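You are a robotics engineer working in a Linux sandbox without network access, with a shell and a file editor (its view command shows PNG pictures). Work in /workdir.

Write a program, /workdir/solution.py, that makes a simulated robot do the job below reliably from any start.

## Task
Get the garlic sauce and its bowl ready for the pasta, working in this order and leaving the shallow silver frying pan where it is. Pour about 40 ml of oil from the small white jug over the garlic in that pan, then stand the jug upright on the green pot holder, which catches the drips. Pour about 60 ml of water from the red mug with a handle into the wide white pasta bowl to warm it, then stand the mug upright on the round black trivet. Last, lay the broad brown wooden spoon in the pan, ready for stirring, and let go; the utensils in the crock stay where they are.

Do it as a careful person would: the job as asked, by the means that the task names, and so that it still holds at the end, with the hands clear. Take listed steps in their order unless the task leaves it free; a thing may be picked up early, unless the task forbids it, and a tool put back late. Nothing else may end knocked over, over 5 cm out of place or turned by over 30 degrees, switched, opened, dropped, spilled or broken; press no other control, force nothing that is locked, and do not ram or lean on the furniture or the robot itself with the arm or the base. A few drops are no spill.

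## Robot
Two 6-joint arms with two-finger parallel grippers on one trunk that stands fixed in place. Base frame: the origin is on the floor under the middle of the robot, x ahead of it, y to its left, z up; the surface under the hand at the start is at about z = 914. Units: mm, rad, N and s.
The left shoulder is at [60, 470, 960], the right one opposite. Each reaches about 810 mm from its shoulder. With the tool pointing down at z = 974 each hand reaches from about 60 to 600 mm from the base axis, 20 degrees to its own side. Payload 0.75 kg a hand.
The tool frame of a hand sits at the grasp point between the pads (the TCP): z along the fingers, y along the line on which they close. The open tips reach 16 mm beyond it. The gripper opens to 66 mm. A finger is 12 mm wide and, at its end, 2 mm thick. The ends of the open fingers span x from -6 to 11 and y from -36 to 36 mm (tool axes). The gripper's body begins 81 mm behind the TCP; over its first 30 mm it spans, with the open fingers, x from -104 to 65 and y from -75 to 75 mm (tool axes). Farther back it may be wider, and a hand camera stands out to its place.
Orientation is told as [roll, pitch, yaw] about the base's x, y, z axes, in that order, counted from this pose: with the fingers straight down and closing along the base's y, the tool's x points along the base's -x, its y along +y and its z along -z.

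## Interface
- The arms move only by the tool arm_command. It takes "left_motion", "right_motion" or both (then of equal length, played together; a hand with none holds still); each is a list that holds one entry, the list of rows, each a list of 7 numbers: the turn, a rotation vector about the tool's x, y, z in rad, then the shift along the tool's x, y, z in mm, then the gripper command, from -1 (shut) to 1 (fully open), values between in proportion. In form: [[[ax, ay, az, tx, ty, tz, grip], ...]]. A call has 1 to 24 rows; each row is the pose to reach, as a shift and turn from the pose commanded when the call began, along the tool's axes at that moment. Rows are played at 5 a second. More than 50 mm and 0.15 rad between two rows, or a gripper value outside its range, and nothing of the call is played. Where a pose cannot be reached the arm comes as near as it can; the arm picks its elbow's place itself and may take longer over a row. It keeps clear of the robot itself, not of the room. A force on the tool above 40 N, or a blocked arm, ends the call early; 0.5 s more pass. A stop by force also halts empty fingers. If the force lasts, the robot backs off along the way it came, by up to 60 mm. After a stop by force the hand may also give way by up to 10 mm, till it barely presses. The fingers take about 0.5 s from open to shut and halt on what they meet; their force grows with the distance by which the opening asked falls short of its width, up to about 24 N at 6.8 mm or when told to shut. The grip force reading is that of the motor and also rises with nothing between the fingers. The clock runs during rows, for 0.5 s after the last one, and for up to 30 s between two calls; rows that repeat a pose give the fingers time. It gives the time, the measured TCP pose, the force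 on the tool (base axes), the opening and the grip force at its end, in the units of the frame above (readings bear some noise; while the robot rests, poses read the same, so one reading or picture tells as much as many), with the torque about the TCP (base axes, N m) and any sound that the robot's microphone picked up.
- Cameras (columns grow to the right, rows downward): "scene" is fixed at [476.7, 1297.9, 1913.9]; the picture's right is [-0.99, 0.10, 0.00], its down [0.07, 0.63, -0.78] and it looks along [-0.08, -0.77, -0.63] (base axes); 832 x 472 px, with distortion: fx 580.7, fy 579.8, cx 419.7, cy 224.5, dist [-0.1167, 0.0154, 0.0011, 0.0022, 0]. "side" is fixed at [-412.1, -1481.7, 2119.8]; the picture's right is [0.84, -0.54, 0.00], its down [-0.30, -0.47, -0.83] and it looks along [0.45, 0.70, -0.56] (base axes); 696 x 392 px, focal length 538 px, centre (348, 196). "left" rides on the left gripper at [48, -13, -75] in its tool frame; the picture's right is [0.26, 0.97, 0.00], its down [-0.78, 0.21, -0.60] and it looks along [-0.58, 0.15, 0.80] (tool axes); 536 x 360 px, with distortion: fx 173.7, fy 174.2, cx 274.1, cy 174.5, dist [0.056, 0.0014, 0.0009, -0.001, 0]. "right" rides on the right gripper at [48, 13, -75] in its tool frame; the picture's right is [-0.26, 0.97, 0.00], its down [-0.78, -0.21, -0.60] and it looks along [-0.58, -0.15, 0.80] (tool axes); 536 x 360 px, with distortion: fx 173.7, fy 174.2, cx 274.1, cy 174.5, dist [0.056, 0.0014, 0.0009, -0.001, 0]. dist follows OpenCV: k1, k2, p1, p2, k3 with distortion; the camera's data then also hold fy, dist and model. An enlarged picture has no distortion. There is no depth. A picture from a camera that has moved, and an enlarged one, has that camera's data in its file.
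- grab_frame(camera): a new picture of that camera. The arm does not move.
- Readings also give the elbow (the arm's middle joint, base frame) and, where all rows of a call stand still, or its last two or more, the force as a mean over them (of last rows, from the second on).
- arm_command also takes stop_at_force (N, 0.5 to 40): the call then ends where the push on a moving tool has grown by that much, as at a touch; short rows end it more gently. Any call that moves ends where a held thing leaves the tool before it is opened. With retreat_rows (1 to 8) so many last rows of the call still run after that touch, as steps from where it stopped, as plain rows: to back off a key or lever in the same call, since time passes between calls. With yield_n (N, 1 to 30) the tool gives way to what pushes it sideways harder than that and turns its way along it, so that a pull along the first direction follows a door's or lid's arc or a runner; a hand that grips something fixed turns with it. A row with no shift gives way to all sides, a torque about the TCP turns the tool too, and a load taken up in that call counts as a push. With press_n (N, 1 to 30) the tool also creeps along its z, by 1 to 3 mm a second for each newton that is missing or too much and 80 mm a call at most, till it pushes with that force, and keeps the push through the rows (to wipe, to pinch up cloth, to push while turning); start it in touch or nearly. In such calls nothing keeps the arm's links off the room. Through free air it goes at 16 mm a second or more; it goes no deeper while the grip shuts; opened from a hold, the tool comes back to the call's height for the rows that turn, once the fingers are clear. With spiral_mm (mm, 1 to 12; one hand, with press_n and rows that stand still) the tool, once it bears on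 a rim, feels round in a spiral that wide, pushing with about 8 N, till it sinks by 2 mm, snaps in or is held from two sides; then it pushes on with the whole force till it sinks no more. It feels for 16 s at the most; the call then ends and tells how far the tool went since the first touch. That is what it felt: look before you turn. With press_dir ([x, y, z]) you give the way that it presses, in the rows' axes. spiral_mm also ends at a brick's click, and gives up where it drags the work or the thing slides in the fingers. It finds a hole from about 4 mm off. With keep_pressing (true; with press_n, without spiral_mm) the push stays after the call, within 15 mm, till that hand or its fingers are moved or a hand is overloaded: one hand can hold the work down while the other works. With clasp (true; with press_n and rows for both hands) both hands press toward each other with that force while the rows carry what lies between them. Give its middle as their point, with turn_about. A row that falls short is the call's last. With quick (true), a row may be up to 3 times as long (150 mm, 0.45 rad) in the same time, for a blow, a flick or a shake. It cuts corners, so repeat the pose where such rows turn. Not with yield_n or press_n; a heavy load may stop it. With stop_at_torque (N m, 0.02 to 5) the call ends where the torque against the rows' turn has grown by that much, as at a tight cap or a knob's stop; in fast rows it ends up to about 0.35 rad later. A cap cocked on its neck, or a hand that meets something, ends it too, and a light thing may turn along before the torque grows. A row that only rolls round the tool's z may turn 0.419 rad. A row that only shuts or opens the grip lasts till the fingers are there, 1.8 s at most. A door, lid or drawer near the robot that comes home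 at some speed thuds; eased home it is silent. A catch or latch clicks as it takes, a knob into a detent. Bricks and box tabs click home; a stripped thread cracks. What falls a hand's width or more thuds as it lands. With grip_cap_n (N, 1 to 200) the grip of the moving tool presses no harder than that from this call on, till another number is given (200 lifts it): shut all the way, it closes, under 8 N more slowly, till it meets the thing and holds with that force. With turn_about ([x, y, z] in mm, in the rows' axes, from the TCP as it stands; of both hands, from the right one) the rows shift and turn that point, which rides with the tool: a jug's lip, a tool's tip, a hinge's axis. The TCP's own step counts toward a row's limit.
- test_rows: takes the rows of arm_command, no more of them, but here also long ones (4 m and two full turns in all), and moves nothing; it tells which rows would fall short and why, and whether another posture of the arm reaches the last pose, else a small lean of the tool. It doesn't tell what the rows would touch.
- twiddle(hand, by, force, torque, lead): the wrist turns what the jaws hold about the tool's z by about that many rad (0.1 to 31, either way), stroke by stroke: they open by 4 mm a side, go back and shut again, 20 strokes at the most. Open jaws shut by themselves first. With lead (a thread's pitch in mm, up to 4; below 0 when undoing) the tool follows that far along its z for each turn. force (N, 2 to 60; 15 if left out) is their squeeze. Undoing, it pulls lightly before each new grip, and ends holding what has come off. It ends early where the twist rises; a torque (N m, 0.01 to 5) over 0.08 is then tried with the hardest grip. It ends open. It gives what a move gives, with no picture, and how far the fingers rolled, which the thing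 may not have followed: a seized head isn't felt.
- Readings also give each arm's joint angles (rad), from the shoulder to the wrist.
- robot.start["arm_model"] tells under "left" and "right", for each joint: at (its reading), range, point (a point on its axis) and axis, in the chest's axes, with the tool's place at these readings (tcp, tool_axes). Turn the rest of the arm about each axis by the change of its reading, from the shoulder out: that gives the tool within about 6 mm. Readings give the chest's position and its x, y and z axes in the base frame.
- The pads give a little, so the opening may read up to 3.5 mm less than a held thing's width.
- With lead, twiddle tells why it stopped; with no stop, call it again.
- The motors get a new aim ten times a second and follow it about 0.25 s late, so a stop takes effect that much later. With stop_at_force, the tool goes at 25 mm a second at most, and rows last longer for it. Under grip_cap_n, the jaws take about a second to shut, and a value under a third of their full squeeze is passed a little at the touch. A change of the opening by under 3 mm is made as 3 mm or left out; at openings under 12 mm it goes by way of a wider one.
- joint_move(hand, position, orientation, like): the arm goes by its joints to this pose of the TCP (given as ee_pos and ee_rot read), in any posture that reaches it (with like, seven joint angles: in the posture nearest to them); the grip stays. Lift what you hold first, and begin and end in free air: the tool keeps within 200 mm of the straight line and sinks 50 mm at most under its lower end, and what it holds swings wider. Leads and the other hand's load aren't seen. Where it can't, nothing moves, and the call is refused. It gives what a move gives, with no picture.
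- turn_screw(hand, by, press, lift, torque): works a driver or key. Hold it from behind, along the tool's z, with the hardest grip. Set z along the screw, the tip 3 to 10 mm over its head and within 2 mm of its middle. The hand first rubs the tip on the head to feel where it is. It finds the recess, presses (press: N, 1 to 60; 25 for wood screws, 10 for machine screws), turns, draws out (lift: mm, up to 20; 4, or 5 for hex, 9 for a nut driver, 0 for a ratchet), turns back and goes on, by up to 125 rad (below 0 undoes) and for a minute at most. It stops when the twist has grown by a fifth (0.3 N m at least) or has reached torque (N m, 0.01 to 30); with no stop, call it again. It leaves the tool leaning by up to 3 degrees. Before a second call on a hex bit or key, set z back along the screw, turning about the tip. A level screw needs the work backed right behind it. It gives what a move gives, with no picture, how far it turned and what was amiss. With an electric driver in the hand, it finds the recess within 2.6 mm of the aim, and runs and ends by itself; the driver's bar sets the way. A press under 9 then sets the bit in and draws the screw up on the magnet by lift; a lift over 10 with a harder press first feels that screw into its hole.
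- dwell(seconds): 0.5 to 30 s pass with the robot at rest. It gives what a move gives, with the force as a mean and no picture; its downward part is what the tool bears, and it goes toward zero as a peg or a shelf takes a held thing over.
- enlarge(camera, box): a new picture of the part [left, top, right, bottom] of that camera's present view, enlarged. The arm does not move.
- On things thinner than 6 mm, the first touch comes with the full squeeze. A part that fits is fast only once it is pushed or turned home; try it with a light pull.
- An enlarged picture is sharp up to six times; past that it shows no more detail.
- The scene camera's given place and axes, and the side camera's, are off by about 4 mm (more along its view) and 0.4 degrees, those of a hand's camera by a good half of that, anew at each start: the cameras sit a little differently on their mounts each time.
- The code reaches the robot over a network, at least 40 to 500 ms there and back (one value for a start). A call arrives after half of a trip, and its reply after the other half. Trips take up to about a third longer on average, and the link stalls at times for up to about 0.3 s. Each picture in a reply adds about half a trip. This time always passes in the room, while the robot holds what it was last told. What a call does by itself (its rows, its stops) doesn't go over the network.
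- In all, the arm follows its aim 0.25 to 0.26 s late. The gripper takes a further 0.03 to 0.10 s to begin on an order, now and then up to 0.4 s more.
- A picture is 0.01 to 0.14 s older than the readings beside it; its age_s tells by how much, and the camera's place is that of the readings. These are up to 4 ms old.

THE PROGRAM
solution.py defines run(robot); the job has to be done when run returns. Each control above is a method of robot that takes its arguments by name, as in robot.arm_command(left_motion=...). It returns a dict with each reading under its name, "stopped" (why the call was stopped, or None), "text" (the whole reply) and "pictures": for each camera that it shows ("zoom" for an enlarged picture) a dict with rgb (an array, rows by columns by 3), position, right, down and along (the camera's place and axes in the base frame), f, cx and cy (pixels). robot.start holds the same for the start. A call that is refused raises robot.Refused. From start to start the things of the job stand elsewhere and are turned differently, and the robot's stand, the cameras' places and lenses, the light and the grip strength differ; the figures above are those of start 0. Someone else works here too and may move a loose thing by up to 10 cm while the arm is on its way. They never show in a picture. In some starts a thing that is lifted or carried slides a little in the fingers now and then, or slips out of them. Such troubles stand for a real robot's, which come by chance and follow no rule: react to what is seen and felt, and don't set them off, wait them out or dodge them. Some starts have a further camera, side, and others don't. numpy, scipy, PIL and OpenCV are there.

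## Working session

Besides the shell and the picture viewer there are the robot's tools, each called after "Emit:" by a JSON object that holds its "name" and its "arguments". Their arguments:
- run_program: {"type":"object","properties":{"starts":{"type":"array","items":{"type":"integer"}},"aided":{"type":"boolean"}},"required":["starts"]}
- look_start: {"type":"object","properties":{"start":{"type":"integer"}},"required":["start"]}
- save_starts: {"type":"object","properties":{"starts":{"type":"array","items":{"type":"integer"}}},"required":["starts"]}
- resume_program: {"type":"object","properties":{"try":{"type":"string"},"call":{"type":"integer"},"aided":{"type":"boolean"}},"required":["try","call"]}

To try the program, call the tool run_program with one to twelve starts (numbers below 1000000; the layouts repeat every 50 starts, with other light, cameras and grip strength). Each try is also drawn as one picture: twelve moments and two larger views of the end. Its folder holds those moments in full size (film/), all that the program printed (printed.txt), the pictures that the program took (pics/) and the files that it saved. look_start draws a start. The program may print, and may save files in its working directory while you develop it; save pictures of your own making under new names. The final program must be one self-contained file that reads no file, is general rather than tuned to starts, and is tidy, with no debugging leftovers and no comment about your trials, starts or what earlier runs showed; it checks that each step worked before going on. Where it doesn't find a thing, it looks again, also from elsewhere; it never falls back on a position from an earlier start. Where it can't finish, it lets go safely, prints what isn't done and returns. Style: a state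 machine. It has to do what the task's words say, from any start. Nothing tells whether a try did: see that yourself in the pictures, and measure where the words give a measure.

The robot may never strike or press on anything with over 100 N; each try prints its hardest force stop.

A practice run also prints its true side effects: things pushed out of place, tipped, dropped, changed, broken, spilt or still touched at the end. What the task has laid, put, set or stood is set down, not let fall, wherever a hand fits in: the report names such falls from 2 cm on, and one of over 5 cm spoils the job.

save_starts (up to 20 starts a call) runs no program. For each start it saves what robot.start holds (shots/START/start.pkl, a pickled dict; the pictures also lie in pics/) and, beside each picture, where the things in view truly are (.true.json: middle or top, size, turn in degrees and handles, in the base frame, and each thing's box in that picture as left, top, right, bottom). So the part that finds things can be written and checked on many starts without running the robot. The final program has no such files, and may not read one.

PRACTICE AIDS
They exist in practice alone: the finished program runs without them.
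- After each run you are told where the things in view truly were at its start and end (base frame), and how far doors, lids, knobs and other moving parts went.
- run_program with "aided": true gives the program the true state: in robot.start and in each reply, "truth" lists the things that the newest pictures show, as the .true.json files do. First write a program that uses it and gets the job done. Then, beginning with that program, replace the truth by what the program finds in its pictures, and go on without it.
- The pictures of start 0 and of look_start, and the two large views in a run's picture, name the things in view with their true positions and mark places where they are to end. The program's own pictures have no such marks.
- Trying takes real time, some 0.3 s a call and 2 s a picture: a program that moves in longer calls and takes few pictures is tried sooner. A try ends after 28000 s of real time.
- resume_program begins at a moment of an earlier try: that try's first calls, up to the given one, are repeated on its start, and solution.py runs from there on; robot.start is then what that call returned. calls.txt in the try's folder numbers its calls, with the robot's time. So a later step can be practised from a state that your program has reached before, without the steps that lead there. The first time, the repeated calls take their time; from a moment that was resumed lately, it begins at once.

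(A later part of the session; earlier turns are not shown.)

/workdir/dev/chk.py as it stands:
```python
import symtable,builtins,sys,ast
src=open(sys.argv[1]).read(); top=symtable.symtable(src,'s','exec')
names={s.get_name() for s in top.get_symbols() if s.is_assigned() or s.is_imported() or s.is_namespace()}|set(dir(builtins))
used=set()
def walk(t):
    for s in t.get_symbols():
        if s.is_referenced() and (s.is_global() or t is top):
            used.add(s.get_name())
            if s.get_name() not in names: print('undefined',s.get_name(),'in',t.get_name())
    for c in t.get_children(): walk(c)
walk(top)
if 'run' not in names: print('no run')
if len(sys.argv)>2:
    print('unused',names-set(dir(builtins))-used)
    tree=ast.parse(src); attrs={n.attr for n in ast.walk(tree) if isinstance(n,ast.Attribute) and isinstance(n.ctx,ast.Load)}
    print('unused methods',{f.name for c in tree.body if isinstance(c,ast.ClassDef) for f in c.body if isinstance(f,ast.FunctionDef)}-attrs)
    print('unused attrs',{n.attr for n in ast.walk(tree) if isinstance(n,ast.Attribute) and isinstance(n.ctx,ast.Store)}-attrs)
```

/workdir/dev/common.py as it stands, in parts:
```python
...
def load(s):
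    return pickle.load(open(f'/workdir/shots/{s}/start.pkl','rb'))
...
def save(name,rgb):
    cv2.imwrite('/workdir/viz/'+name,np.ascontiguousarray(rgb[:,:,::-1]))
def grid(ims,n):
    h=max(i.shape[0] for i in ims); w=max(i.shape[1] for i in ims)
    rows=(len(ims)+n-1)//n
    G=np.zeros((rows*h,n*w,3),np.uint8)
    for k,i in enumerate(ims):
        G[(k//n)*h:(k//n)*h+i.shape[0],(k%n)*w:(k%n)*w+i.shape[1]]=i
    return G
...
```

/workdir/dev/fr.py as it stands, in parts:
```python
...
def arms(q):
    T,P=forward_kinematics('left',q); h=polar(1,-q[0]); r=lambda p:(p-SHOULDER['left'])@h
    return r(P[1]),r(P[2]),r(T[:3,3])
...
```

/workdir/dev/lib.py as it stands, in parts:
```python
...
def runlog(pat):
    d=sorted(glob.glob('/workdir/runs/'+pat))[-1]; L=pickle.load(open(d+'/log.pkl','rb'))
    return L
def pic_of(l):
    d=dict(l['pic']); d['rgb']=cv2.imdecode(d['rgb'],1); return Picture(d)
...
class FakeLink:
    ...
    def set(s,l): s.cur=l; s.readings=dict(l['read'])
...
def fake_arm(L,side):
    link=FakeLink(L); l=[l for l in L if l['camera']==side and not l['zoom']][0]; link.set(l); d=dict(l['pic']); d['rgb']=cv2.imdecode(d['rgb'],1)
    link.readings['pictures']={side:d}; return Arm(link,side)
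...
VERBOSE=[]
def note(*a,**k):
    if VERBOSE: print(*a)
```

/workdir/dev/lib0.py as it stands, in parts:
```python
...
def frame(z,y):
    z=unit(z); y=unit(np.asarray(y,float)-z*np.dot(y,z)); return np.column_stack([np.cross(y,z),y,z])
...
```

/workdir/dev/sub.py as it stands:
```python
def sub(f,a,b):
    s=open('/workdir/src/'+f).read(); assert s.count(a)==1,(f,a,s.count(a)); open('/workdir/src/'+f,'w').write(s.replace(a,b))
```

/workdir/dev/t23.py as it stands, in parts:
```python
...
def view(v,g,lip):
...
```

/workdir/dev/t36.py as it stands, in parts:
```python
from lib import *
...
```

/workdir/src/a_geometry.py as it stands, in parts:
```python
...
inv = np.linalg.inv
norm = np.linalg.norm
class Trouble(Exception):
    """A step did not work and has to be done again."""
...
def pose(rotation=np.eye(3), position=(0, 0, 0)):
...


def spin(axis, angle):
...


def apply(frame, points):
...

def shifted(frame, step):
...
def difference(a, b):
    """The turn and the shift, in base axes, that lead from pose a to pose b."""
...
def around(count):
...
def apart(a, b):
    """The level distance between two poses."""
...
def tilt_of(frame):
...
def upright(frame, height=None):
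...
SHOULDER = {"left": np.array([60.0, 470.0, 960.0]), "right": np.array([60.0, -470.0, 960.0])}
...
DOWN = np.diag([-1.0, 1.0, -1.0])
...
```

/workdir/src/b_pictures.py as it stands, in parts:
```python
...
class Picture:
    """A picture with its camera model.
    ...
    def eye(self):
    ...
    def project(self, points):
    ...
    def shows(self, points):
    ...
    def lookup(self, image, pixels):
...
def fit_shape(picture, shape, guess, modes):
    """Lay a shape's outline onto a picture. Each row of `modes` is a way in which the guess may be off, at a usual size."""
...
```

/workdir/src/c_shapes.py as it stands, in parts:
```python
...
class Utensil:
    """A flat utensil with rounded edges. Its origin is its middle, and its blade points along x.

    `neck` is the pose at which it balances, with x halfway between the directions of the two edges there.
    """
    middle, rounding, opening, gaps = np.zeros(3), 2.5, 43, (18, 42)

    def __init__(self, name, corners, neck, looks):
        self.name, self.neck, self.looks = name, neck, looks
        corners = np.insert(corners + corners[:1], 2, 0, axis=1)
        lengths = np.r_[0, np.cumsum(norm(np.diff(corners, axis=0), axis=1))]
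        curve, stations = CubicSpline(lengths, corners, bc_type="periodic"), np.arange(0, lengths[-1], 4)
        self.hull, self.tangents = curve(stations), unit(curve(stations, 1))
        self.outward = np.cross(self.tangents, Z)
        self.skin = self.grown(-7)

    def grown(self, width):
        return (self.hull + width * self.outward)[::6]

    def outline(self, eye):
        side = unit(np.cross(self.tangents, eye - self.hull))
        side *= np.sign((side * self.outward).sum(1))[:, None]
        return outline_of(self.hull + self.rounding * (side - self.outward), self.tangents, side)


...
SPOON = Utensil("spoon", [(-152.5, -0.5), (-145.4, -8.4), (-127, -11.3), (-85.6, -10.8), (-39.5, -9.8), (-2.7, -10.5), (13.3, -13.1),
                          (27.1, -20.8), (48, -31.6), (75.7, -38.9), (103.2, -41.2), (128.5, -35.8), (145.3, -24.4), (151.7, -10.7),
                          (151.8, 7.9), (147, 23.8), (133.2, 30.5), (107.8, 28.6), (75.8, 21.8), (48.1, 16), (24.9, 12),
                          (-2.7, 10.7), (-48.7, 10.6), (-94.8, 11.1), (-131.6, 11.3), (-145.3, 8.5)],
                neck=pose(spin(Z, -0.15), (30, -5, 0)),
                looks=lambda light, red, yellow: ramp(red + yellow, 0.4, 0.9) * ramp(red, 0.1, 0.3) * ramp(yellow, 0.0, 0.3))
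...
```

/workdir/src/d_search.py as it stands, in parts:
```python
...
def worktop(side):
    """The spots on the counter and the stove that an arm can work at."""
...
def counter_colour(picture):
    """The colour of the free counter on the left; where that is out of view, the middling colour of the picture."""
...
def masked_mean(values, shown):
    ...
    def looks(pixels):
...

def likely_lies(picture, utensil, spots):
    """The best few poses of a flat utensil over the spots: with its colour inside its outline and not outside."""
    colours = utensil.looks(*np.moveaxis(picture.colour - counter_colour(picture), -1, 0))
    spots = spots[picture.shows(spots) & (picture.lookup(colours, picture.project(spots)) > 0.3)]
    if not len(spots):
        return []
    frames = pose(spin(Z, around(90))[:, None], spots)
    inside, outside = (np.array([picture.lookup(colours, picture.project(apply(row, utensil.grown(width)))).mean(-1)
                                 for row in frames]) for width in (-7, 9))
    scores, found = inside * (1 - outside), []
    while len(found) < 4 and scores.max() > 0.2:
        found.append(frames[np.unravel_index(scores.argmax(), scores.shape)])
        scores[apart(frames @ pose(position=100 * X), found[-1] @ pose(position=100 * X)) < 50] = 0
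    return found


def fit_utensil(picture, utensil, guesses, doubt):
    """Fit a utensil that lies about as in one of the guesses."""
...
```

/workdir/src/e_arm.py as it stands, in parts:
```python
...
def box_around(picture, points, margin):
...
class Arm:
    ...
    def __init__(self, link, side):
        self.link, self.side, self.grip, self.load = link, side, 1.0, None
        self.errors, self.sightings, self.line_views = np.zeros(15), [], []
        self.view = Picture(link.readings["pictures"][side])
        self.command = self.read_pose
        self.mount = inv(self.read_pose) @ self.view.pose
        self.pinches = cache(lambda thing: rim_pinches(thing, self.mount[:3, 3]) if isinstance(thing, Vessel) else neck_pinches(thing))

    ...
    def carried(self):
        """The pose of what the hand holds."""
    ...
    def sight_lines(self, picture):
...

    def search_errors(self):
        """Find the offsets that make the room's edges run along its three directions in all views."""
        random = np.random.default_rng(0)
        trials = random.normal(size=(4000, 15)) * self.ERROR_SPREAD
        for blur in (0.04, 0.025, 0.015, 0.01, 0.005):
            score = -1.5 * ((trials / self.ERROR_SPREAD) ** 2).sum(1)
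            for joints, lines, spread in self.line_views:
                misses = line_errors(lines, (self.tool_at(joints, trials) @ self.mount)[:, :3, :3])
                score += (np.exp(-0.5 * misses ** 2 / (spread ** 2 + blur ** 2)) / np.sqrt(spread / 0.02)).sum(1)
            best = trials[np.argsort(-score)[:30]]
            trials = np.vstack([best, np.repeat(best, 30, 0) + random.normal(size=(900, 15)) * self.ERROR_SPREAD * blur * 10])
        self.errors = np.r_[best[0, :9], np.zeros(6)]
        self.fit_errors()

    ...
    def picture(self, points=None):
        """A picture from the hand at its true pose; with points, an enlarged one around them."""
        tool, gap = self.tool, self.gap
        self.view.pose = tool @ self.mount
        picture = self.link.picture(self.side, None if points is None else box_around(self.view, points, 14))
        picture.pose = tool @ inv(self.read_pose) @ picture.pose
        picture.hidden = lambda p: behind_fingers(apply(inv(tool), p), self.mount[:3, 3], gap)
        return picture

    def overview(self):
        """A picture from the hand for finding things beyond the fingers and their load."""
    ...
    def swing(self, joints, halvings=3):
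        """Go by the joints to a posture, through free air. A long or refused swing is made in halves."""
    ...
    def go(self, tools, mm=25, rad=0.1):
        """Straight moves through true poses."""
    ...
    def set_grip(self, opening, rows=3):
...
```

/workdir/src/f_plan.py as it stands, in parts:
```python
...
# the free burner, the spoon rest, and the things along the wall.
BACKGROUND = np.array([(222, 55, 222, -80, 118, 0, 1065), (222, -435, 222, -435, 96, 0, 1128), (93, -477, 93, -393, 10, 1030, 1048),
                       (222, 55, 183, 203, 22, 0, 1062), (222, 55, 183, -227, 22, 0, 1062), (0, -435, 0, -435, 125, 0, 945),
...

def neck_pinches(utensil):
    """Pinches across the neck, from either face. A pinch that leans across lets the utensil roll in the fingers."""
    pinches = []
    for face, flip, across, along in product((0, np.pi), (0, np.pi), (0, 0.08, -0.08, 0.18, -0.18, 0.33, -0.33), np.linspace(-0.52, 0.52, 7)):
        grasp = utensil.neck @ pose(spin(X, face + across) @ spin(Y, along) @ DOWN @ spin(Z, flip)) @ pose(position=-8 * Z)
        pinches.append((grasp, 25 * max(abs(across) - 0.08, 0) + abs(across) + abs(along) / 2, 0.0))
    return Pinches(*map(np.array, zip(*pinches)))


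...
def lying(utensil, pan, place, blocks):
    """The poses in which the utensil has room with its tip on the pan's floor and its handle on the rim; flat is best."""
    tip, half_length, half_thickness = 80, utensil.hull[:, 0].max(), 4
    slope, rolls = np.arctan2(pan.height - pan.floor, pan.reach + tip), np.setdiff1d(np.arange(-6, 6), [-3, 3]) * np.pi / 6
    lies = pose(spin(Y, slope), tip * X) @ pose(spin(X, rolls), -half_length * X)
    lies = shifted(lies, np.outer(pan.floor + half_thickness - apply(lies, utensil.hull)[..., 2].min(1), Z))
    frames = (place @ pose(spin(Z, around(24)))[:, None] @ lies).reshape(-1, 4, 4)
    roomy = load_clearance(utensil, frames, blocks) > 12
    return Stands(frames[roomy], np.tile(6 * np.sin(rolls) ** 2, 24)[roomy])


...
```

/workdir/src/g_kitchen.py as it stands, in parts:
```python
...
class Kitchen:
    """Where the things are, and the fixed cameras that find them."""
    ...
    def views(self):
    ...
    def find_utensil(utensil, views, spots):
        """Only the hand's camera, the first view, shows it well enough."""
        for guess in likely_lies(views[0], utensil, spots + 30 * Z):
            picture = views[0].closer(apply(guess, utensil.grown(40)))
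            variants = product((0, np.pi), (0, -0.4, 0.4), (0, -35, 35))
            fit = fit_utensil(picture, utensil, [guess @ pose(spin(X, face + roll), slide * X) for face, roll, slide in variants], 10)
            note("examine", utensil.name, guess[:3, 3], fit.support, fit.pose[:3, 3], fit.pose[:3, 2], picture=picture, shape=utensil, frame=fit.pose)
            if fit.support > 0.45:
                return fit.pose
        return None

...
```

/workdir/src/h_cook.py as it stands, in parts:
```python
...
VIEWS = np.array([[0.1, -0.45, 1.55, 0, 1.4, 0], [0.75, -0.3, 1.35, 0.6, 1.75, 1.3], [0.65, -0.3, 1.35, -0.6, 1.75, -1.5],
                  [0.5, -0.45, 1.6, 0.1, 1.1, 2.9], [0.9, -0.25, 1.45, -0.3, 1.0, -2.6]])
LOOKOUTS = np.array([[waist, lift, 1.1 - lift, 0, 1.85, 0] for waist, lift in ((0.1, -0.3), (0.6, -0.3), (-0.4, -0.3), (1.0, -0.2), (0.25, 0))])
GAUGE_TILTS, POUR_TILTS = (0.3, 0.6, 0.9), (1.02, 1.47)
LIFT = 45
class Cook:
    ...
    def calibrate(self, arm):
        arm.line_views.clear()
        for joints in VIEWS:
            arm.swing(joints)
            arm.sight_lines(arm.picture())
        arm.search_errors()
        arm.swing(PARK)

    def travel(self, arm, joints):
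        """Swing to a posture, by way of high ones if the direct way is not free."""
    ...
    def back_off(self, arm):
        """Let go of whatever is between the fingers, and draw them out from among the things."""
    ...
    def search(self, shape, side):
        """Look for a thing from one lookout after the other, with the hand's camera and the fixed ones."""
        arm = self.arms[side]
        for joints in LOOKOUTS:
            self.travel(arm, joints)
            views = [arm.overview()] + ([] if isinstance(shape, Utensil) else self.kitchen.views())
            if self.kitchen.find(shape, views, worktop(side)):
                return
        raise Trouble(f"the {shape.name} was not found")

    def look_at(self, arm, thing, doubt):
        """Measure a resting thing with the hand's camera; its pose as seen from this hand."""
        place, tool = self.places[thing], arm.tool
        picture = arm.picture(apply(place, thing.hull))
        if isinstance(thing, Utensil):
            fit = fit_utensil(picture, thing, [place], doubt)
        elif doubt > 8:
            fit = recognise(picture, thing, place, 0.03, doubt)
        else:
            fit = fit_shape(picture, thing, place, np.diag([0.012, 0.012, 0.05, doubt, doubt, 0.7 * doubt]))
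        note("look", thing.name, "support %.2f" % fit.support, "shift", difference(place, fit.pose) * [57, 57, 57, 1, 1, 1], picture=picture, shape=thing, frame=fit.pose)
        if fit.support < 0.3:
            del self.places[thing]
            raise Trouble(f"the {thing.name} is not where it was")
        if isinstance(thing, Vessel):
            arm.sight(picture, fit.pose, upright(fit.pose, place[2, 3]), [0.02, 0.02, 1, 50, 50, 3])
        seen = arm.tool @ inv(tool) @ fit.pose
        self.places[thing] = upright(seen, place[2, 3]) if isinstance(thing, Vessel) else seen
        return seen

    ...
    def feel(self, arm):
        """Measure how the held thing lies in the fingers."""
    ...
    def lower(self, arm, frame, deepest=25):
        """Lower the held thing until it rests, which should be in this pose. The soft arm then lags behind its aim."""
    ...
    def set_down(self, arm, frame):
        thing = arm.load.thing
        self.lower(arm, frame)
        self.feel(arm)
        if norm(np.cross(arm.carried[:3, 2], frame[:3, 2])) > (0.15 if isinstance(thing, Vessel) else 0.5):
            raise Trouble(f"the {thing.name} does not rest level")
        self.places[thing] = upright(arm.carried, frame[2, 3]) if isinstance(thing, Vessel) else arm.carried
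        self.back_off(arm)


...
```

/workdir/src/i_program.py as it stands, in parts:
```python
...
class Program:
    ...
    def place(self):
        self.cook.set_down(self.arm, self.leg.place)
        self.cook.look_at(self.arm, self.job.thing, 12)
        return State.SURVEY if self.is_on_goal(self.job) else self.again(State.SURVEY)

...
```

```bash
cd /workdir/dev; export OMP_NUM_THREADS=1; cat > t40.py <<'E'
from lib import *
for run in ('036_start8','035_start103','033_start53','034_start3'):
  L=runlog(run)
  for side in SHOULDER:
    R=[]
    for l in L:
        if l['camera']==side:
            r=l['read']; rp=pose(Rotation.from_euler("xyz",r[side+'_ee_rot']).as_matrix()@DOWN,r[side+'_ee_pos']); M=inv(rp)@pic_of(l).pose
            R.append([*M[:3,3],*(57.3*difference(l['mount'][side],M)[:3])])
    if R: R=np.array(R); print(run,side,len(R),R.mean(0),R.std(0),'mount',L[0]['mount'][side][:3,3])
E
python3 t40.py
```

```text
036_start8 left 5 [ 48.11 -12.48 -75.82   0.01   0.09  -0.02] [0.66 0.57 0.31 0.08 0.15 0.08] mount [ 48.68 -12.17 -75.25]
036_start8 right 201 [ 46.57  13.37 -73.52  -0.03   0.02  -0.02] [0.96 0.61 0.4  0.06 0.09 0.14] mount [ 46.27  13.76 -73.55]
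035_start103 right 44 [ 47.98  13.25 -74.33  -0.02   0.02  -0.03] [0.85 1.58 0.39 0.06 0.08 0.07] mount [ 49.34  12.15 -73.63]
033_start53 left 5 [ 47.93 -12.79 -74.88  -0.06   0.01   0.03] [0.53 0.68 0.45 0.06 0.1  0.04] mount [ 46.68 -12.52 -75.58]
033_start53 right 13 [ 46.89  12.17 -74.64  -0.05   0.01  -0.05] [1.19 0.86 0.41 0.06 0.03 0.05] mount [ 48.04  11.45 -73.94]
034_start3 left 5 [ 47.87 -12.69 -75.12  -0.02   0.01  -0.04] [0.55 0.82 0.32 0.02 0.08 0.05] mount [ 47.28 -11.87 -75.45]
034_start3 right 7 [ 47.27  12.42 -74.15  -0.07   0.01  -0.08] [0.77 1.43 0.64 0.04 0.07 0.07] mount [ 47.04  11.25 -73.55]
```

```bash
cd /workdir/dev; export OMP_NUM_THREADS=1; python3 - <<'E'
from sub import sub
sub('e_arm.py','''        tool, gap = self.tool, self.gap
        self.view.pose = tool @ self.mount
        picture = self.link.picture(self.side, None if points is None else box_around(self.view, points, 14))
        picture.pose = tool @ inv(self.read_pose) @ picture.pose
''','''        tool, gap = self.tool, self.gap
        self.view.pose = tool @ self.mount
        picture = self.link.picture(self.side, None if points is None else box_around(self.view, points, 14))
        picture.pose = self.view.pose
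''')
sub('e_arm.py','''    def search_errors(self):
''','''    def sight_fingertips(self, pictures):
        """Correct the camera's place on the hand. The brightest of several pictures shows the dark fingers alone."""
        merged = copy(self.view)
        merged.rgb, merged.pose, merged._edge_maps = np.max([picture.rgb for picture in pictures], axis=0), self.mount, {}
        fit = fit_shape(merged, Fingertips, np.eye(4), 2.5 * np.eye(6)[3:])
        note("fingertips", fit.support, fit.pose[:3, 3], (inv(fit.pose) @ self.mount)[:3, 3])
        if fit.support > 0.35:
            self.mount = inv(fit.pose) @ self.mount

    def search_errors(self):
''')
sub('e_arm.py','''        merged = copy(self.view)
        merged.rgb, merged.pose, merged._edge_maps = np.max([picture.rgb for picture in pictures], axis=0), self.mount, {}
''','''        merged = Picture(self.link.robot.start["pictures"][self.side])
        merged.rgb, merged.pose = np.max([picture.rgb for picture in pictures], axis=0), self.mount
''')
sub('h_cook.py','''        for joints in VIEWS:
            arm.swing(joints)
            arm.sight_lines(arm.picture())
''','''        pictures = []
        for joints in VIEWS:
            arm.swing(joints)
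            pictures.append(arm.picture())
            arm.sight_lines(pictures[-1])
        arm.sight_fingertips(pictures)
''')
sub('c_shapes.py','np.zeros(3), 2.5, 43, (18, 42)','np.zeros(3), 2.5, 66, (18, 64)')
sub('c_shapes.py','neck=pose(spin(Z, -0.15), (30, -5, 0))','hold=pose(spin(Z, -0.08), (61, -8.5, 0))')
sub('c_shapes.py','''    `neck` is the pose at which it balances, with x halfway between the directions of the two edges there.
''','''    `hold` is the pose at which it is pinched: near to where it balances, with x along the two edges there.
''')
sub('c_shapes.py','''corners, neck, looks):
        self.name, self.neck, self.looks = name, neck, looks''','''corners, hold, looks):
        self.name, self.hold, self.looks = name, hold, looks''')
sub('f_plan.py','def neck_pinches(utensil):','def edge_pinches(utensil):')
sub('e_arm.py','neck_pinches(thing)','edge_pinches(thing)')
sub('f_plan.py','"""Pinches across the neck, from either face.','"""Pinches from edge to edge, from either face.')
sub('f_plan.py','(0, 0.08, -0.08, 0.18, -0.18, 0.33, -0.33), np.linspace(-0.52, 0.52, 7)','(0, 0.1, -0.1, 0.2, -0.2, 0.33, -0.33), np.linspace(-0.45, 0.45, 7)')
sub('f_plan.py','utensil.neck @ pose(spin(X, face + across) @ spin(Y, along) @ DOWN @ spin(Z, flip)) @ pose(position=-8 * Z)','utensil.hold @ pose(spin(X, face + across) @ spin(Y, along) @ DOWN @ spin(Z, flip)) @ pose(position=(-3, 0, -8))')
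sub('f_plan.py','25 * max(abs(across) - 0.08, 0) + abs(across) + abs(along) / 2','80 * across ** 2 + 3 * abs(across) + abs(along)')
sub('f_plan.py','(222, -435, 222, -435, 96, 0, 1128)','(222, -435, 222, -435, 104, 0, 1128)')
sub('f_plan.py','np.tile(6 * np.sin(rolls) ** 2, 24)','np.tile(12 * np.sin(rolls) ** 2, 24)')
# finding the spoon
sub('d_search.py','''def likely_lies(picture, utensil, spots):
    """The best few poses of a flat utensil over the spots: with its colour inside its outline and not outside."""
    colours = utensil.looks(*np.moveaxis(picture.colour - counter_colour(picture), -1, 0))
    spots = spots[picture.shows(spots) & (picture.lookup(colours, picture.project(spots)) > 0.3)]
    if not len(spots):
        return []
    frames = pose(spin(Z, around(90))[:, None], spots)
    inside, outside = (np.array([picture.lookup(colours, picture.project(apply(row, utensil.grown(width)))).mean(-1)
                                 for row in frames]) for width in (-7, 9))
    scores, found = inside * (1 - outside), []
    while len(found) < 4 and scores.max() > 0.2:
        found.append(frames[np.unravel_index(scores.argmax(), scores.shape)])
        scores[apart(frames @ pose(position=100 * X), found[-1] @ pose(position=100 * X)) < 50] = 0
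    return found
''','''def likeness(picture, colours, utensil, frames):
    """How well a map of the utensil's colours fills its outline in each pose, and no more than that."""
    inside, outside = (masked_mean(picture.lookup(colours, picture.project(points)), picture.shows(points))
                       for points in (apply(frames, utensil.grown(width)) for width in (-7, 9)))
    return inside * (1 - outside)


def likely_lies(picture, colours, utensil, spots):
    """The best few poses of a utensil with its blade over one of the spots, level or with its handle propped up."""
    spots = spots[picture.shows(spots) & (picture.lookup(colours, picture.project(spots)) > 0.4)]
    if not len(spots):
        return []
    turns = (spin(Z, around(90))[:, None] @ spin(Y, [0, 0.18])).reshape(-1, 1, 3, 3)
    frames, found = pose(turns, spots) @ pose(position=-100 * X), []
    scores = np.array([likeness(picture, colours, utensil, row) for row in frames])
    while len(found) < 4 and scores.max() > 0.2:
        turn, spot = np.unravel_index(scores.argmax(), scores.shape)
        found.append(frames[turn, spot])
        scores[:, norm(spots - spots[spot], axis=1) < 50] = 0
    return found
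''')
sub('g_kitchen.py','''        for guess in likely_lies(views[0], utensil, spots + 30 * Z):
            picture = views[0].closer(apply(guess, utensil.grown(40)))
            variants = product((0, np.pi), (0, -0.4, 0.4), (0, -35, 35))
''','''        view = views[0]
        colours = utensil.looks(*np.moveaxis(view.colour - counter_colour(view), -1, 0))
        for guess in likely_lies(view, colours, utensil, spots + 25 * Z):
            picture = view.closer(apply(guess, utensil.grown(40)))
            variants = product((0, np.pi), (0, -0.4, 0.4), (0, -30, 30))
''')
sub('g_kitchen.py','''fit.support, fit.pose[:3, 3], fit.pose[:3, 2], picture''','''fit.support, likeness(view, colours, utensil, fit.pose), fit.pose[:3, 3], fit.pose[:3, 2], picture''')
sub('g_kitchen.py','''            if fit.support > 0.45:
''','''            if fit.support > 0.4 and likeness(view, colours, utensil, fit.pose) > 0.3:
''')
sub('h_cook.py','''LOOKOUTS = np.array([[waist, lift, 1.1 - lift, 0, 1.85, 0] for waist, lift in ((0.1, -0.3), (0.6, -0.3), (-0.4, -0.3), (1.0, -0.2), (0.25, 0))])
''','''LOOKOUTS = np.array([[waist, -0.1, 1.25, 0, bend, 0] for bend in (1.5, 1.95) for waist in (0.1, 0.65, -0.45, 1.05)])
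''')
sub('h_cook.py','''        arm = self.arms[side]
        for joints in LOOKOUTS:
            self.travel(arm, joints)
''','''        arm = self.arms[side]
        for joints in LOOKOUTS:
            self.travel(arm, joints)
            if arm.grip < 1:
                arm.set_grip(66)
''')
sub('h_cook.py','''            fit = fit_utensil(picture, thing, [place], doubt)
''','''            fit = fit_utensil(picture, thing, [place, place @ pose(spin(X, np.pi))][:1 + (doubt > 8)], doubt)
''')
sub('h_cook.py','''        thing = arm.load.thing
        self.lower(arm, frame)
        self.feel(arm)
        if norm(np.cross(arm.carried[:3, 2], frame[:3, 2])) > (0.15 if isinstance(thing, Vessel) else 0.5):
            raise Trouble(f"the {thing.name} does not rest level")
        self.places[thing] = upright(arm.carried, frame[2, 3]) if isinstance(thing, Vessel) else arm.carried
        self.back_off(arm)
''','''        vessel = arm.load.thing
        self.lower(arm, frame)
        self.feel(arm)
        if tilt_of(arm.carried) > 0.15:
            raise Trouble(f"the {vessel.name} does not stand level")
        self.places[vessel] = upright(arm.carried, frame[2, 3])
        self.back_off(arm)

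    def lay_down(self, arm, frame):
        """Lay the held utensil down without pressing on it. It may roll flat as it touches."""
        utensil, tool = arm.load.thing, frame @ inv(arm.load.in_tool)
        arm.go(shifted(tool, 8 * Z), mm=5)
        with suppress(Trouble):
            arm.go([shifted(tool, -2 * Z)] * 3, mm=3)
        note("laid", (arm.tool - tool)[:3, 3], arm.gap)
        flat = frame @ pose(spin(X, -np.arctan2(frame[2, 1], frame[2, 2])))
        self.places[utensil] = shifted(flat, -28 * abs(frame[2, 1]) * Z)
        self.back_off(arm)
''')
sub('i_program.py','''        self.cook.set_down(self.arm, self.leg.place)
''','''        (self.cook.set_down if isinstance(self.job.thing, Vessel) else self.cook.lay_down)(self.arm, self.leg.place)
''')
E
python3 t36.py | cut -c1-130; cat > t41.py <<'E'
from lib import *
import lib; VERBOSE.append(1)
for run,pairs in (('036_start8',[(16,17),(58,61),(63,66)]),('034_start103',[(16,17)]),('034_start53',[(16,17)])):
  L=runlog(run)
  for a,b in pairs:
    arm=fake_arm(L,'right'); arm.link.set(L[a]); arm.errors=L[a]['errors']['right']; v=arm.overview()
    def closer(p): arm.link.set(L[b]); return arm.picture()
    v.closer=closer; t=time.time(); print(run,a); Kitchen.find_utensil(SPOON,[v],worktop('right')); print('%.1f s'%(time.time()-t))
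E
python3 t41.py | cut -c1-150
```

```text
0 -50 -50 [ 1. -1.] care 1 right axis [-0.44 -0.05 -0.9 ] cam 136 place [ 462.12 -213.82  970.1 ] yaw 120 roll 0.00 0.9s
1 -50 0 [4. 1.] care 1 right axis [-0.43  0.03 -0.9 ] cam 136 place [ 462.12 -163.82  982.07] yaw 120 roll -0.49 0.8s
2 150 -50 [-3.  2.] care -0.5 right axis [-0.02 -0.2  -0.98] cam 106 place [ 627.   -223.23  982.07] yaw 90 roll -0.49 3.0s
3 0 0 [8. 6.] care 0.5 right axis [-0.44 -0.05 -0.9 ] cam 136 place [477.   -32.77 970.1 ] yaw -90 roll 0.00 1.8s
4 0 50 [-4. -8.] care 1 right axis [-0.3  -0.07 -0.95] cam 127 place [512.12   7.82 983.67] yaw -120 roll 0.49 0.9s
5 0 0 [-4.  0.] care 1 right axis [-0.43  0.03 -0.9 ] cam 136 place [ 512.12 -163.82  982.07] yaw 120 roll -0.49 1.1s
8 0 50 [-14.  -1.] care 1 right axis [-0.29  0.02 -0.96] cam 127 place [ 512.12 -113.82  982.07] yaw 120 roll -0.49 1.1s
9 -50 50 [-7. -4.] care 1 right axis [-0.43  0.03 -0.9 ] cam 136 place [ 462.12 -113.82  982.07] yaw 120 roll -0.49 1.3s
10 -50 0 [-3. -2.] care 1 right axis [-0.3  -0.07 -0.95] cam 127 place [427.   -32.77 970.1 ] yaw -90 roll 0.00 1.0s
12 50 50 [2. 6.] care 1 right axis [-0.45 -0.14 -0.88] cam 137 place [562.12   7.82 983.67] yaw -120 roll 0.49 1.9s
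16 -50 -50 [-1.  8.] care 1 right axis [-0.29  0.02 -0.96] cam 43 place [ 462.12 -213.82  970.1 ] yaw 120 roll 0.00 1.0s
21 50 50 [-4.  2.] care 1 right axis [-0.3  -0.07 -0.95] cam 127 place [ 562.12 -113.82  982.07] yaw 120 roll -0.49 1.9s
24 50 -150 [5. 1.] care 1 right axis [-0.44 -0.05 -0.9 ] cam 136 place [ 562.12 -313.82  970.1 ] yaw 120 roll 0.00 1.0s
25 0 -100 [-4. -6.] care 1 right axis [-0.3  -0.07 -0.95] cam 127 place [ 512.12 -263.82  970.1 ] yaw 120 roll 0.00 0.9s
30 100 -100 [-3.  1.] care 1 right axis [-0.3  -0.07 -0.95] cam 127 place [ 612.12 -142.18  983.67] yaw -120 roll 0.49 0.7s
31 -50 50 [-6. -1.] care 1 right axis [-0.43  0.03 -0.9 ] cam 136 place [ 462.12 -113.82  982.07] yaw 120 roll -0.49 1.1s
39 50 0 [-1.  3.] care 1 right axis [-0.29  0.02 -0.96] cam 43 place [ 562.12 -163.82  982.07] yaw 120 roll -0.49 0.6s
036_start8 16
examine spoon [ 269.49 -446.06  939.  ] 0.0 0.7840496368038741 [ 269.49 -446.06  939.  ] [0. 0. 1.]
examine spoon [ 295.08 -864.89  956.9 ] 0.0 0.7096554585047313 [ 295.08 -864.89  956.9 ] [-0.03  0.18  0.98]
examine spoon [ 273.72 -556.15  956.9 ] 0.0 0.6897870148227284 [ 273.72 -556.15  956.9 ] [ 0.02 -0.18  0.98]
examine spoon [ 269.43 -507.68  956.9 ] 0.0 0.6785841814290426 [ 269.43 -507.68  956.9 ] [-0.01 -0.18  0.98]
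2.4 s
036_start8 58
examine spoon [444.98 -75.56 956.9 ] 0.2594652406417112 0.5371839381113953 [443.3  -85.64 947.78] [0.11 0.18 0.98]
examine spoon [579.35 -25.33 939.  ] 0.18130252100840336 0.38459066943871 [586.02   3.92 933.45] [-0.03 -0.02  1.  ]
examine spoon [ 311.62 -468.    956.9 ] 0.0 0.5237526297569275 [ 311.62 -468.    956.9 ] [0.18 0.   0.98]
examine spoon [528.87 103.57 956.9 ] 0.3379831932773109 0.4064573755011002 [549.86 141.54 976.5 ] [0.06 0.12 0.99]
4.3 s
036_start8 63
examine spoon [507.13   4.43 956.9 ] 0.0 0.7971014492753624 [507.13   4.43 956.9 ] [-0.08 -0.16  0.98]
examine spoon [469.08 -41.11 956.9 ] 0.0 0.5976885204981377 [469.08 -41.11 956.9 ] [-0.03 -0.18  0.98]
examine spoon [365.55 -57.65 956.9 ] 0.0 0.4597413788332703 [365.55 -57.65 956.9 ] [0.17 0.06 0.98]
examine spoon [ 418.  -117.4  939. ] 0.0 0.4363545784394786 [ 418.  -117.4  939. ] [0. 0. 1.]
0.9 s
034_start103 16
examine spoon [ 295.08 -810.89  956.9 ] 0.0 0.8375479972968667 [ 295.08 -810.89  956.9 ] [-0.03  0.18  0.98]
examine spoon [ 286.57 -681.68  956.9 ] 0.0 0.7615439856870424 [ 286.57 -681.68  956.9 ] [ 0.01 -0.18  0.98]
examine spoon [ 554.2  -485.46  956.9 ] 0.5964194373401533 0.41380944234268446 [ 560.82 -487.72  961.53] [-0.29  0.25  0.92]
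3.1 s
034_start53 16
examine spoon [ 286.51 -644.06  939.  ] 0.0 0.8470071308252595 [ 286.51 -644.06  939.  ] [0. 0. 1.]
examine spoon [ 295.08 -768.89  956.9 ] 0.0 0.7385770123079932 [ 295.08 -768.89  956.9 ] [-0.03  0.18  0.98]
examine spoon [ 292.51 -704.06  939.  ] 0.0 0.7136764273013892 [ 292.51 -704.06  939.  ] [0. 0. 1.]
examine spoon [ 568.51 -495.94  939.  ] 0.6413294395772492 0.29289214266284674 [ 579.16 -494.82  943.92] [-0.38  0.05  0.93]
3.2 s
```

```bash
cd /workdir/dev; export OMP_NUM_THREADS=1; cat > t42.py <<'E'
from lib import *
ims=[]
for run,a in (('036_start8',16),('036_start8',63),('034_start103',16),('034_start53',16)):
    L=runlog(run); arm=fake_arm(L,'right'); arm.link.set(L[a]); arm.errors=L[a]['errors']['right']; v=arm.overview()
    ref=counter_colour(v); C=v.colour-ref; m=SPOON.looks(*np.moveaxis(C,-1,0))
    T=[t for t in L[a]['truth'] if t['name']=='wooden spoon'][0]; F=pose(spin(Z,np.radians(T['yaw']+180)),T['centre'])
    print(run,ref,[v.lookup(C,v.project(apply(F,[x,-3,0]))).round(2).tolist() for x in (-60,50,100,130)],'floor',C[15,100],C[10,268])
    ims+=[v.rgb[:250],np.dstack([255*m]*3).astype(np.uint8)[:250]]
save('a.png',grid([ims[i] for i in (0,2,4,1,3,5)],3))
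E
python3 t42.py
```

```text
036_start8 [4.61 0.44 0.62] [[0.2199999988079071, 0.33000001311302185, 0.6600000262260437], [0.6000000238418579, 0.12999999523162842, 0.550000011920929], [0.27000001072883606, 0.75, 1.1100000143051147], [-0.029999999329447746, 1.0099999904632568, 1.2400000095367432]] floor [-0.76  0.53  0.6 ] [-0.49  0.51  0.57]
036_start8 [4.5  0.45 0.59] [[-1.399999976158142, 0.2199999988079071, 0.07999999821186066], [0.5600000023841858, 0.4399999976158142, 0.9599999785423279], [0.25, 0.800000011920929, 1.2999999523162842], [-0.029999999329447746, 1.059999942779541, 1.309999942779541]] floor [ 1.06 -0.45 -0.42] [-0.19  0.08  0.05]
034_start103 [4.72 0.43 0.58] [[0.30000001192092896, 0.30000001192092896, 0.6299999952316284], [0.5299999713897705, 0.1899999976158142, 0.7400000095367432], [0.20999999344348907, 0.8500000238418579, 1.1399999856948853], [-0.12999999523162842, 1.059999942779541, 1.1799999475479126]] floor [-0.75  0.46  0.45] [ 0.56 -0.07 -0.25]
034_start53 [4.74 0.51 0.7 ] [[0.4099999964237213, 0.029999999329447746, 0.38999998569488525], [0.44999998807907104, 0.15000000596046448, 0.5400000214576721], [0.10000000149011612, 0.7699999809265137, 1.1699999570846558], [-0.25, 1.0299999713897705, 1.2400000095367432]] floor [-0.78  0.47  0.61] [ 0.79 -0.42 -0.5 ]
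```

View /workdir/viz/a.png

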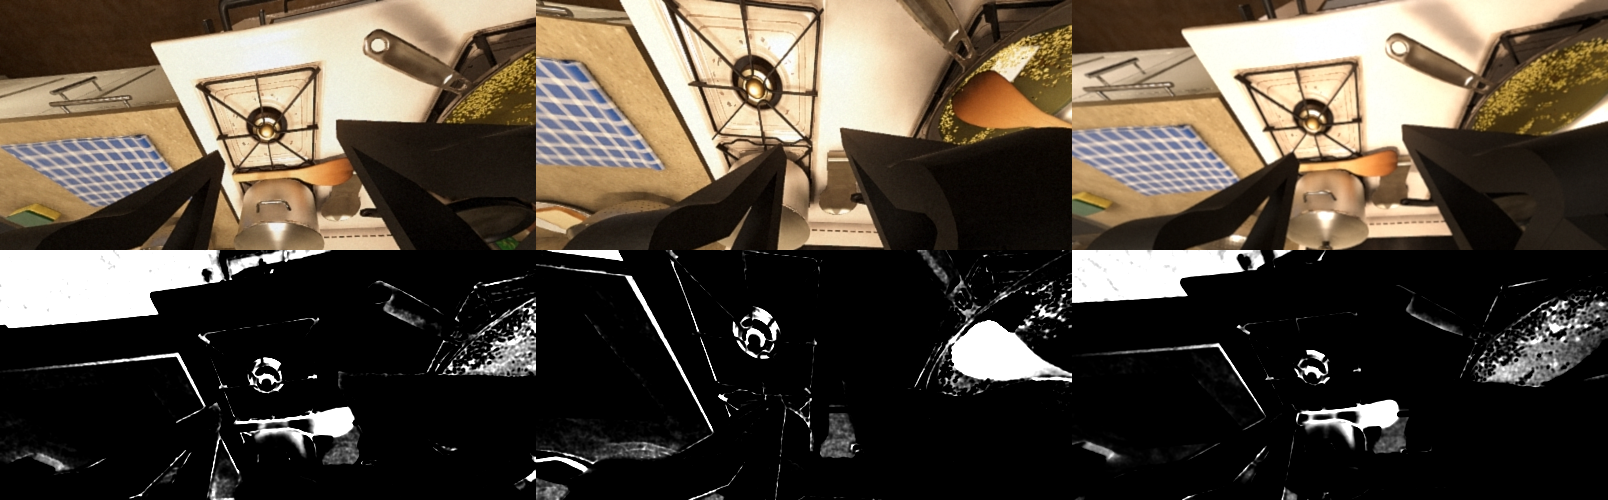

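```bash
cd /workdir; ls; ls dev src; wc src/*; cat dev/mk.sh dev/hook.py
```

```text
dev
pics
runs
shots
solution.py
src
src_029
start0
viz
dev:
chk.py
circ.py
common.py
e1.py
e10.py
e11.py
e12.py
e13.py
e14.py
e14a.py
e15.py
e16.py
e17.py
e18.py
e19.py
e2.py
e3.py
e4.py
e5.py
e6.py
e7.py
e8.py
e9.py
fit0.py
fr.py
herr.pkl
herr.py
herr2.py
hook.py
jugfit.pkl
jugviews.pkl
lev.py
lib.py
lib0.py
manh.py
mk.sh
nn.sh
none.py
o0.pkl
o0.txt
o1.pkl
o1.txt
refine.py
refine2.py
shape.py
shape2.py
sub.py
sum6.sh
t1.py
t10.py
t11.py
t12.py
t13.py
t14.py
t15.py
t16.py
t17.py
t18.py
t19.py
t2.py
t20.py
t21.py
t22.py
t23.py
t24.py
t25.py
t26.py
t27.py
t28.py
t29.py
t3.py
t30.py
t31.py
t32.py
t33.py
t34.py
t35.py
t36.py
t37.py
t38.py
t39.py
t4.py
t40.py
t41.py
t42.py
t4b.py
t5.py
t6.py
t7.py
t8.py
t9.py
tmp_012_start1.pkl
tmp_013_start9.pkl
tmp_014_start1.pkl
tmp_014_start14.pkl
tmp_014_start9.pkl
views.pkl

src:
a_geometry.py
b_pictures.py
c_shapes.py
d_search.py
e_arm.py
f_plan.py
g_kitchen.py
h_cook.py
i_program.py
  169   846  6297 src/a_geometry.py
  210  1342 11095 src/b_pictures.py
  208  1447 11931 src/c_shapes.py
  172  1062  8660 src/d_search.py
  226  1215 11375 src/e_arm.py
  282  2363 17297 src/f_plan.py
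  120   779  6842 src/g_kitchen.py
  221  1244 11307 src/h_cook.py
  250  1115 10775 src/i_program.py
 1858 11413 95579 total
#!/bin/sh
cd /workdir; cat src/[a-y]_*.py dev/hook.py dev/$1 > solution.py; python3 dev/chk.py solution.py

# ---- development hook
import pickle as _pk, time as _time
np.set_printoptions(precision=2,suppress=True,linewidth=170)
LOG=[]; STATE={'tag':'','truth':None,'arms':{}}
_pic0=Link.picture; _move0=Link.move
def _pic(self,camera,box=None):
    reply = self.robot.grab_frame(camera=camera) if box is None else self.robot.enlarge(camera=camera, box=box)
    d=dict(reply["pictures"][camera if box is None else "zoom"]); p=Picture(d)
    d['rgb']=cv2.imencode('.png',d['rgb'])[1]
    LOG.append(dict(tag=STATE['tag'],camera=camera,zoom=box is not None,pic=d,truth=reply.get('truth'),read={k:v for k,v in self.readings.items() if k not in('pictures','truth','text')},errors={s:a.errors.copy() for s,a in STATE['arms'].items()},mount={s:a.mount for s,a in STATE['arms'].items()}))
    p.index=len(LOG)-1
    return p
Link.picture=_pic
_init0=Arm.__init__
def _init(self,link,side): _init0(self,link,side); STATE['arms'][side]=self
Arm.__init__=_init
def dump(): _pk.dump(LOG,open('log.pkl','wb'))
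def truth_of(link): 
    return {t['name']:t for t in link.robot.dwell(seconds=.5)['truth']}
def axis_of(t,off):
    a=np.radians(t['yaw']); return pose(spin(Z,a),[*(np.array(t['centre'][:2])-off*np.array([np.cos(a),np.sin(a)])),t['foot_top_z'][0]])

NOTES=[]
_NF=open('notes.txt','w',buffering=1)
def note(*a,picture=None,shape=None,frame=None,**kw):
    print('%3d %4.0f'%(len(MOVES),_time.process_time()),*[np.round(x,3) if isinstance(x,float) else x for x in a],'' if picture is None else '#%d'%picture.index,file=_NF)
    if picture is not None: LOG[picture.index].update(pose=picture.pose.copy(),shape=getattr(shape,'name',None),frame=frame,note=a[0],**kw)
MOVES=[]
def _move(self,control,**arguments):
    r=_move0(self,control,**arguments)
    MOVES.append(dict(control=control,args=arguments,tag=STATE['tag'],npic=len(LOG),read={k:v for k,v in self.readings.items() if k not in('pictures','truth','text')},truth=self.readings.get('truth'),load={s:a.load and (a.load[0].name,a.load[1]) for s,a in STATE['arms'].items()},before={s:a.command for s,a in STATE['arms'].items()}))
    return r
Link.move=_move
def dump(): _pk.dump(LOG,open('log.pkl','wb')); _pk.dump(MOVES,open('moves.pkl','wb'))
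def describe(p):
    if p is None: return None
    G=p.grasp; v=p.planner.thing; txt='%5s '%p.planner.arm.side
    if v is SPOON: return txt+'axis %s cam %.0f place %s yaw %.0f'%(G[:3,2],apply(G,p.planner.arm.mount[:3,3])[0],p.place[:3,3],np.degrees(bearing(p.place[:3,0])))
    txt+='az %4.0f lean %.2f sight %.1f'%(np.degrees(bearing(G[:3,3])),np.arccos(-G[2,2]),lips_for(v,G,p.planner.arm.mount[:3,3])[1].min(initial=9))
    if p.pour: txt+=' lip %4.0f head %4.0f spot %s rise %.0f pull %3.0f'%(np.degrees(wrap(p.pour.lip-bearing(G[:3,3]))),np.degrees(p.pour.heading),p.pour.spot.round(),p.pour.rise,norm(p.pour.pull))
    return txt+' place %s'%p.place[:3,3].round()
run2=run
def run(robot):
    try: run2(robot)
    except Exception:
        import traceback; traceback.print_exc(limit=-2,file=__import__('sys').stdout)
    dump()
```

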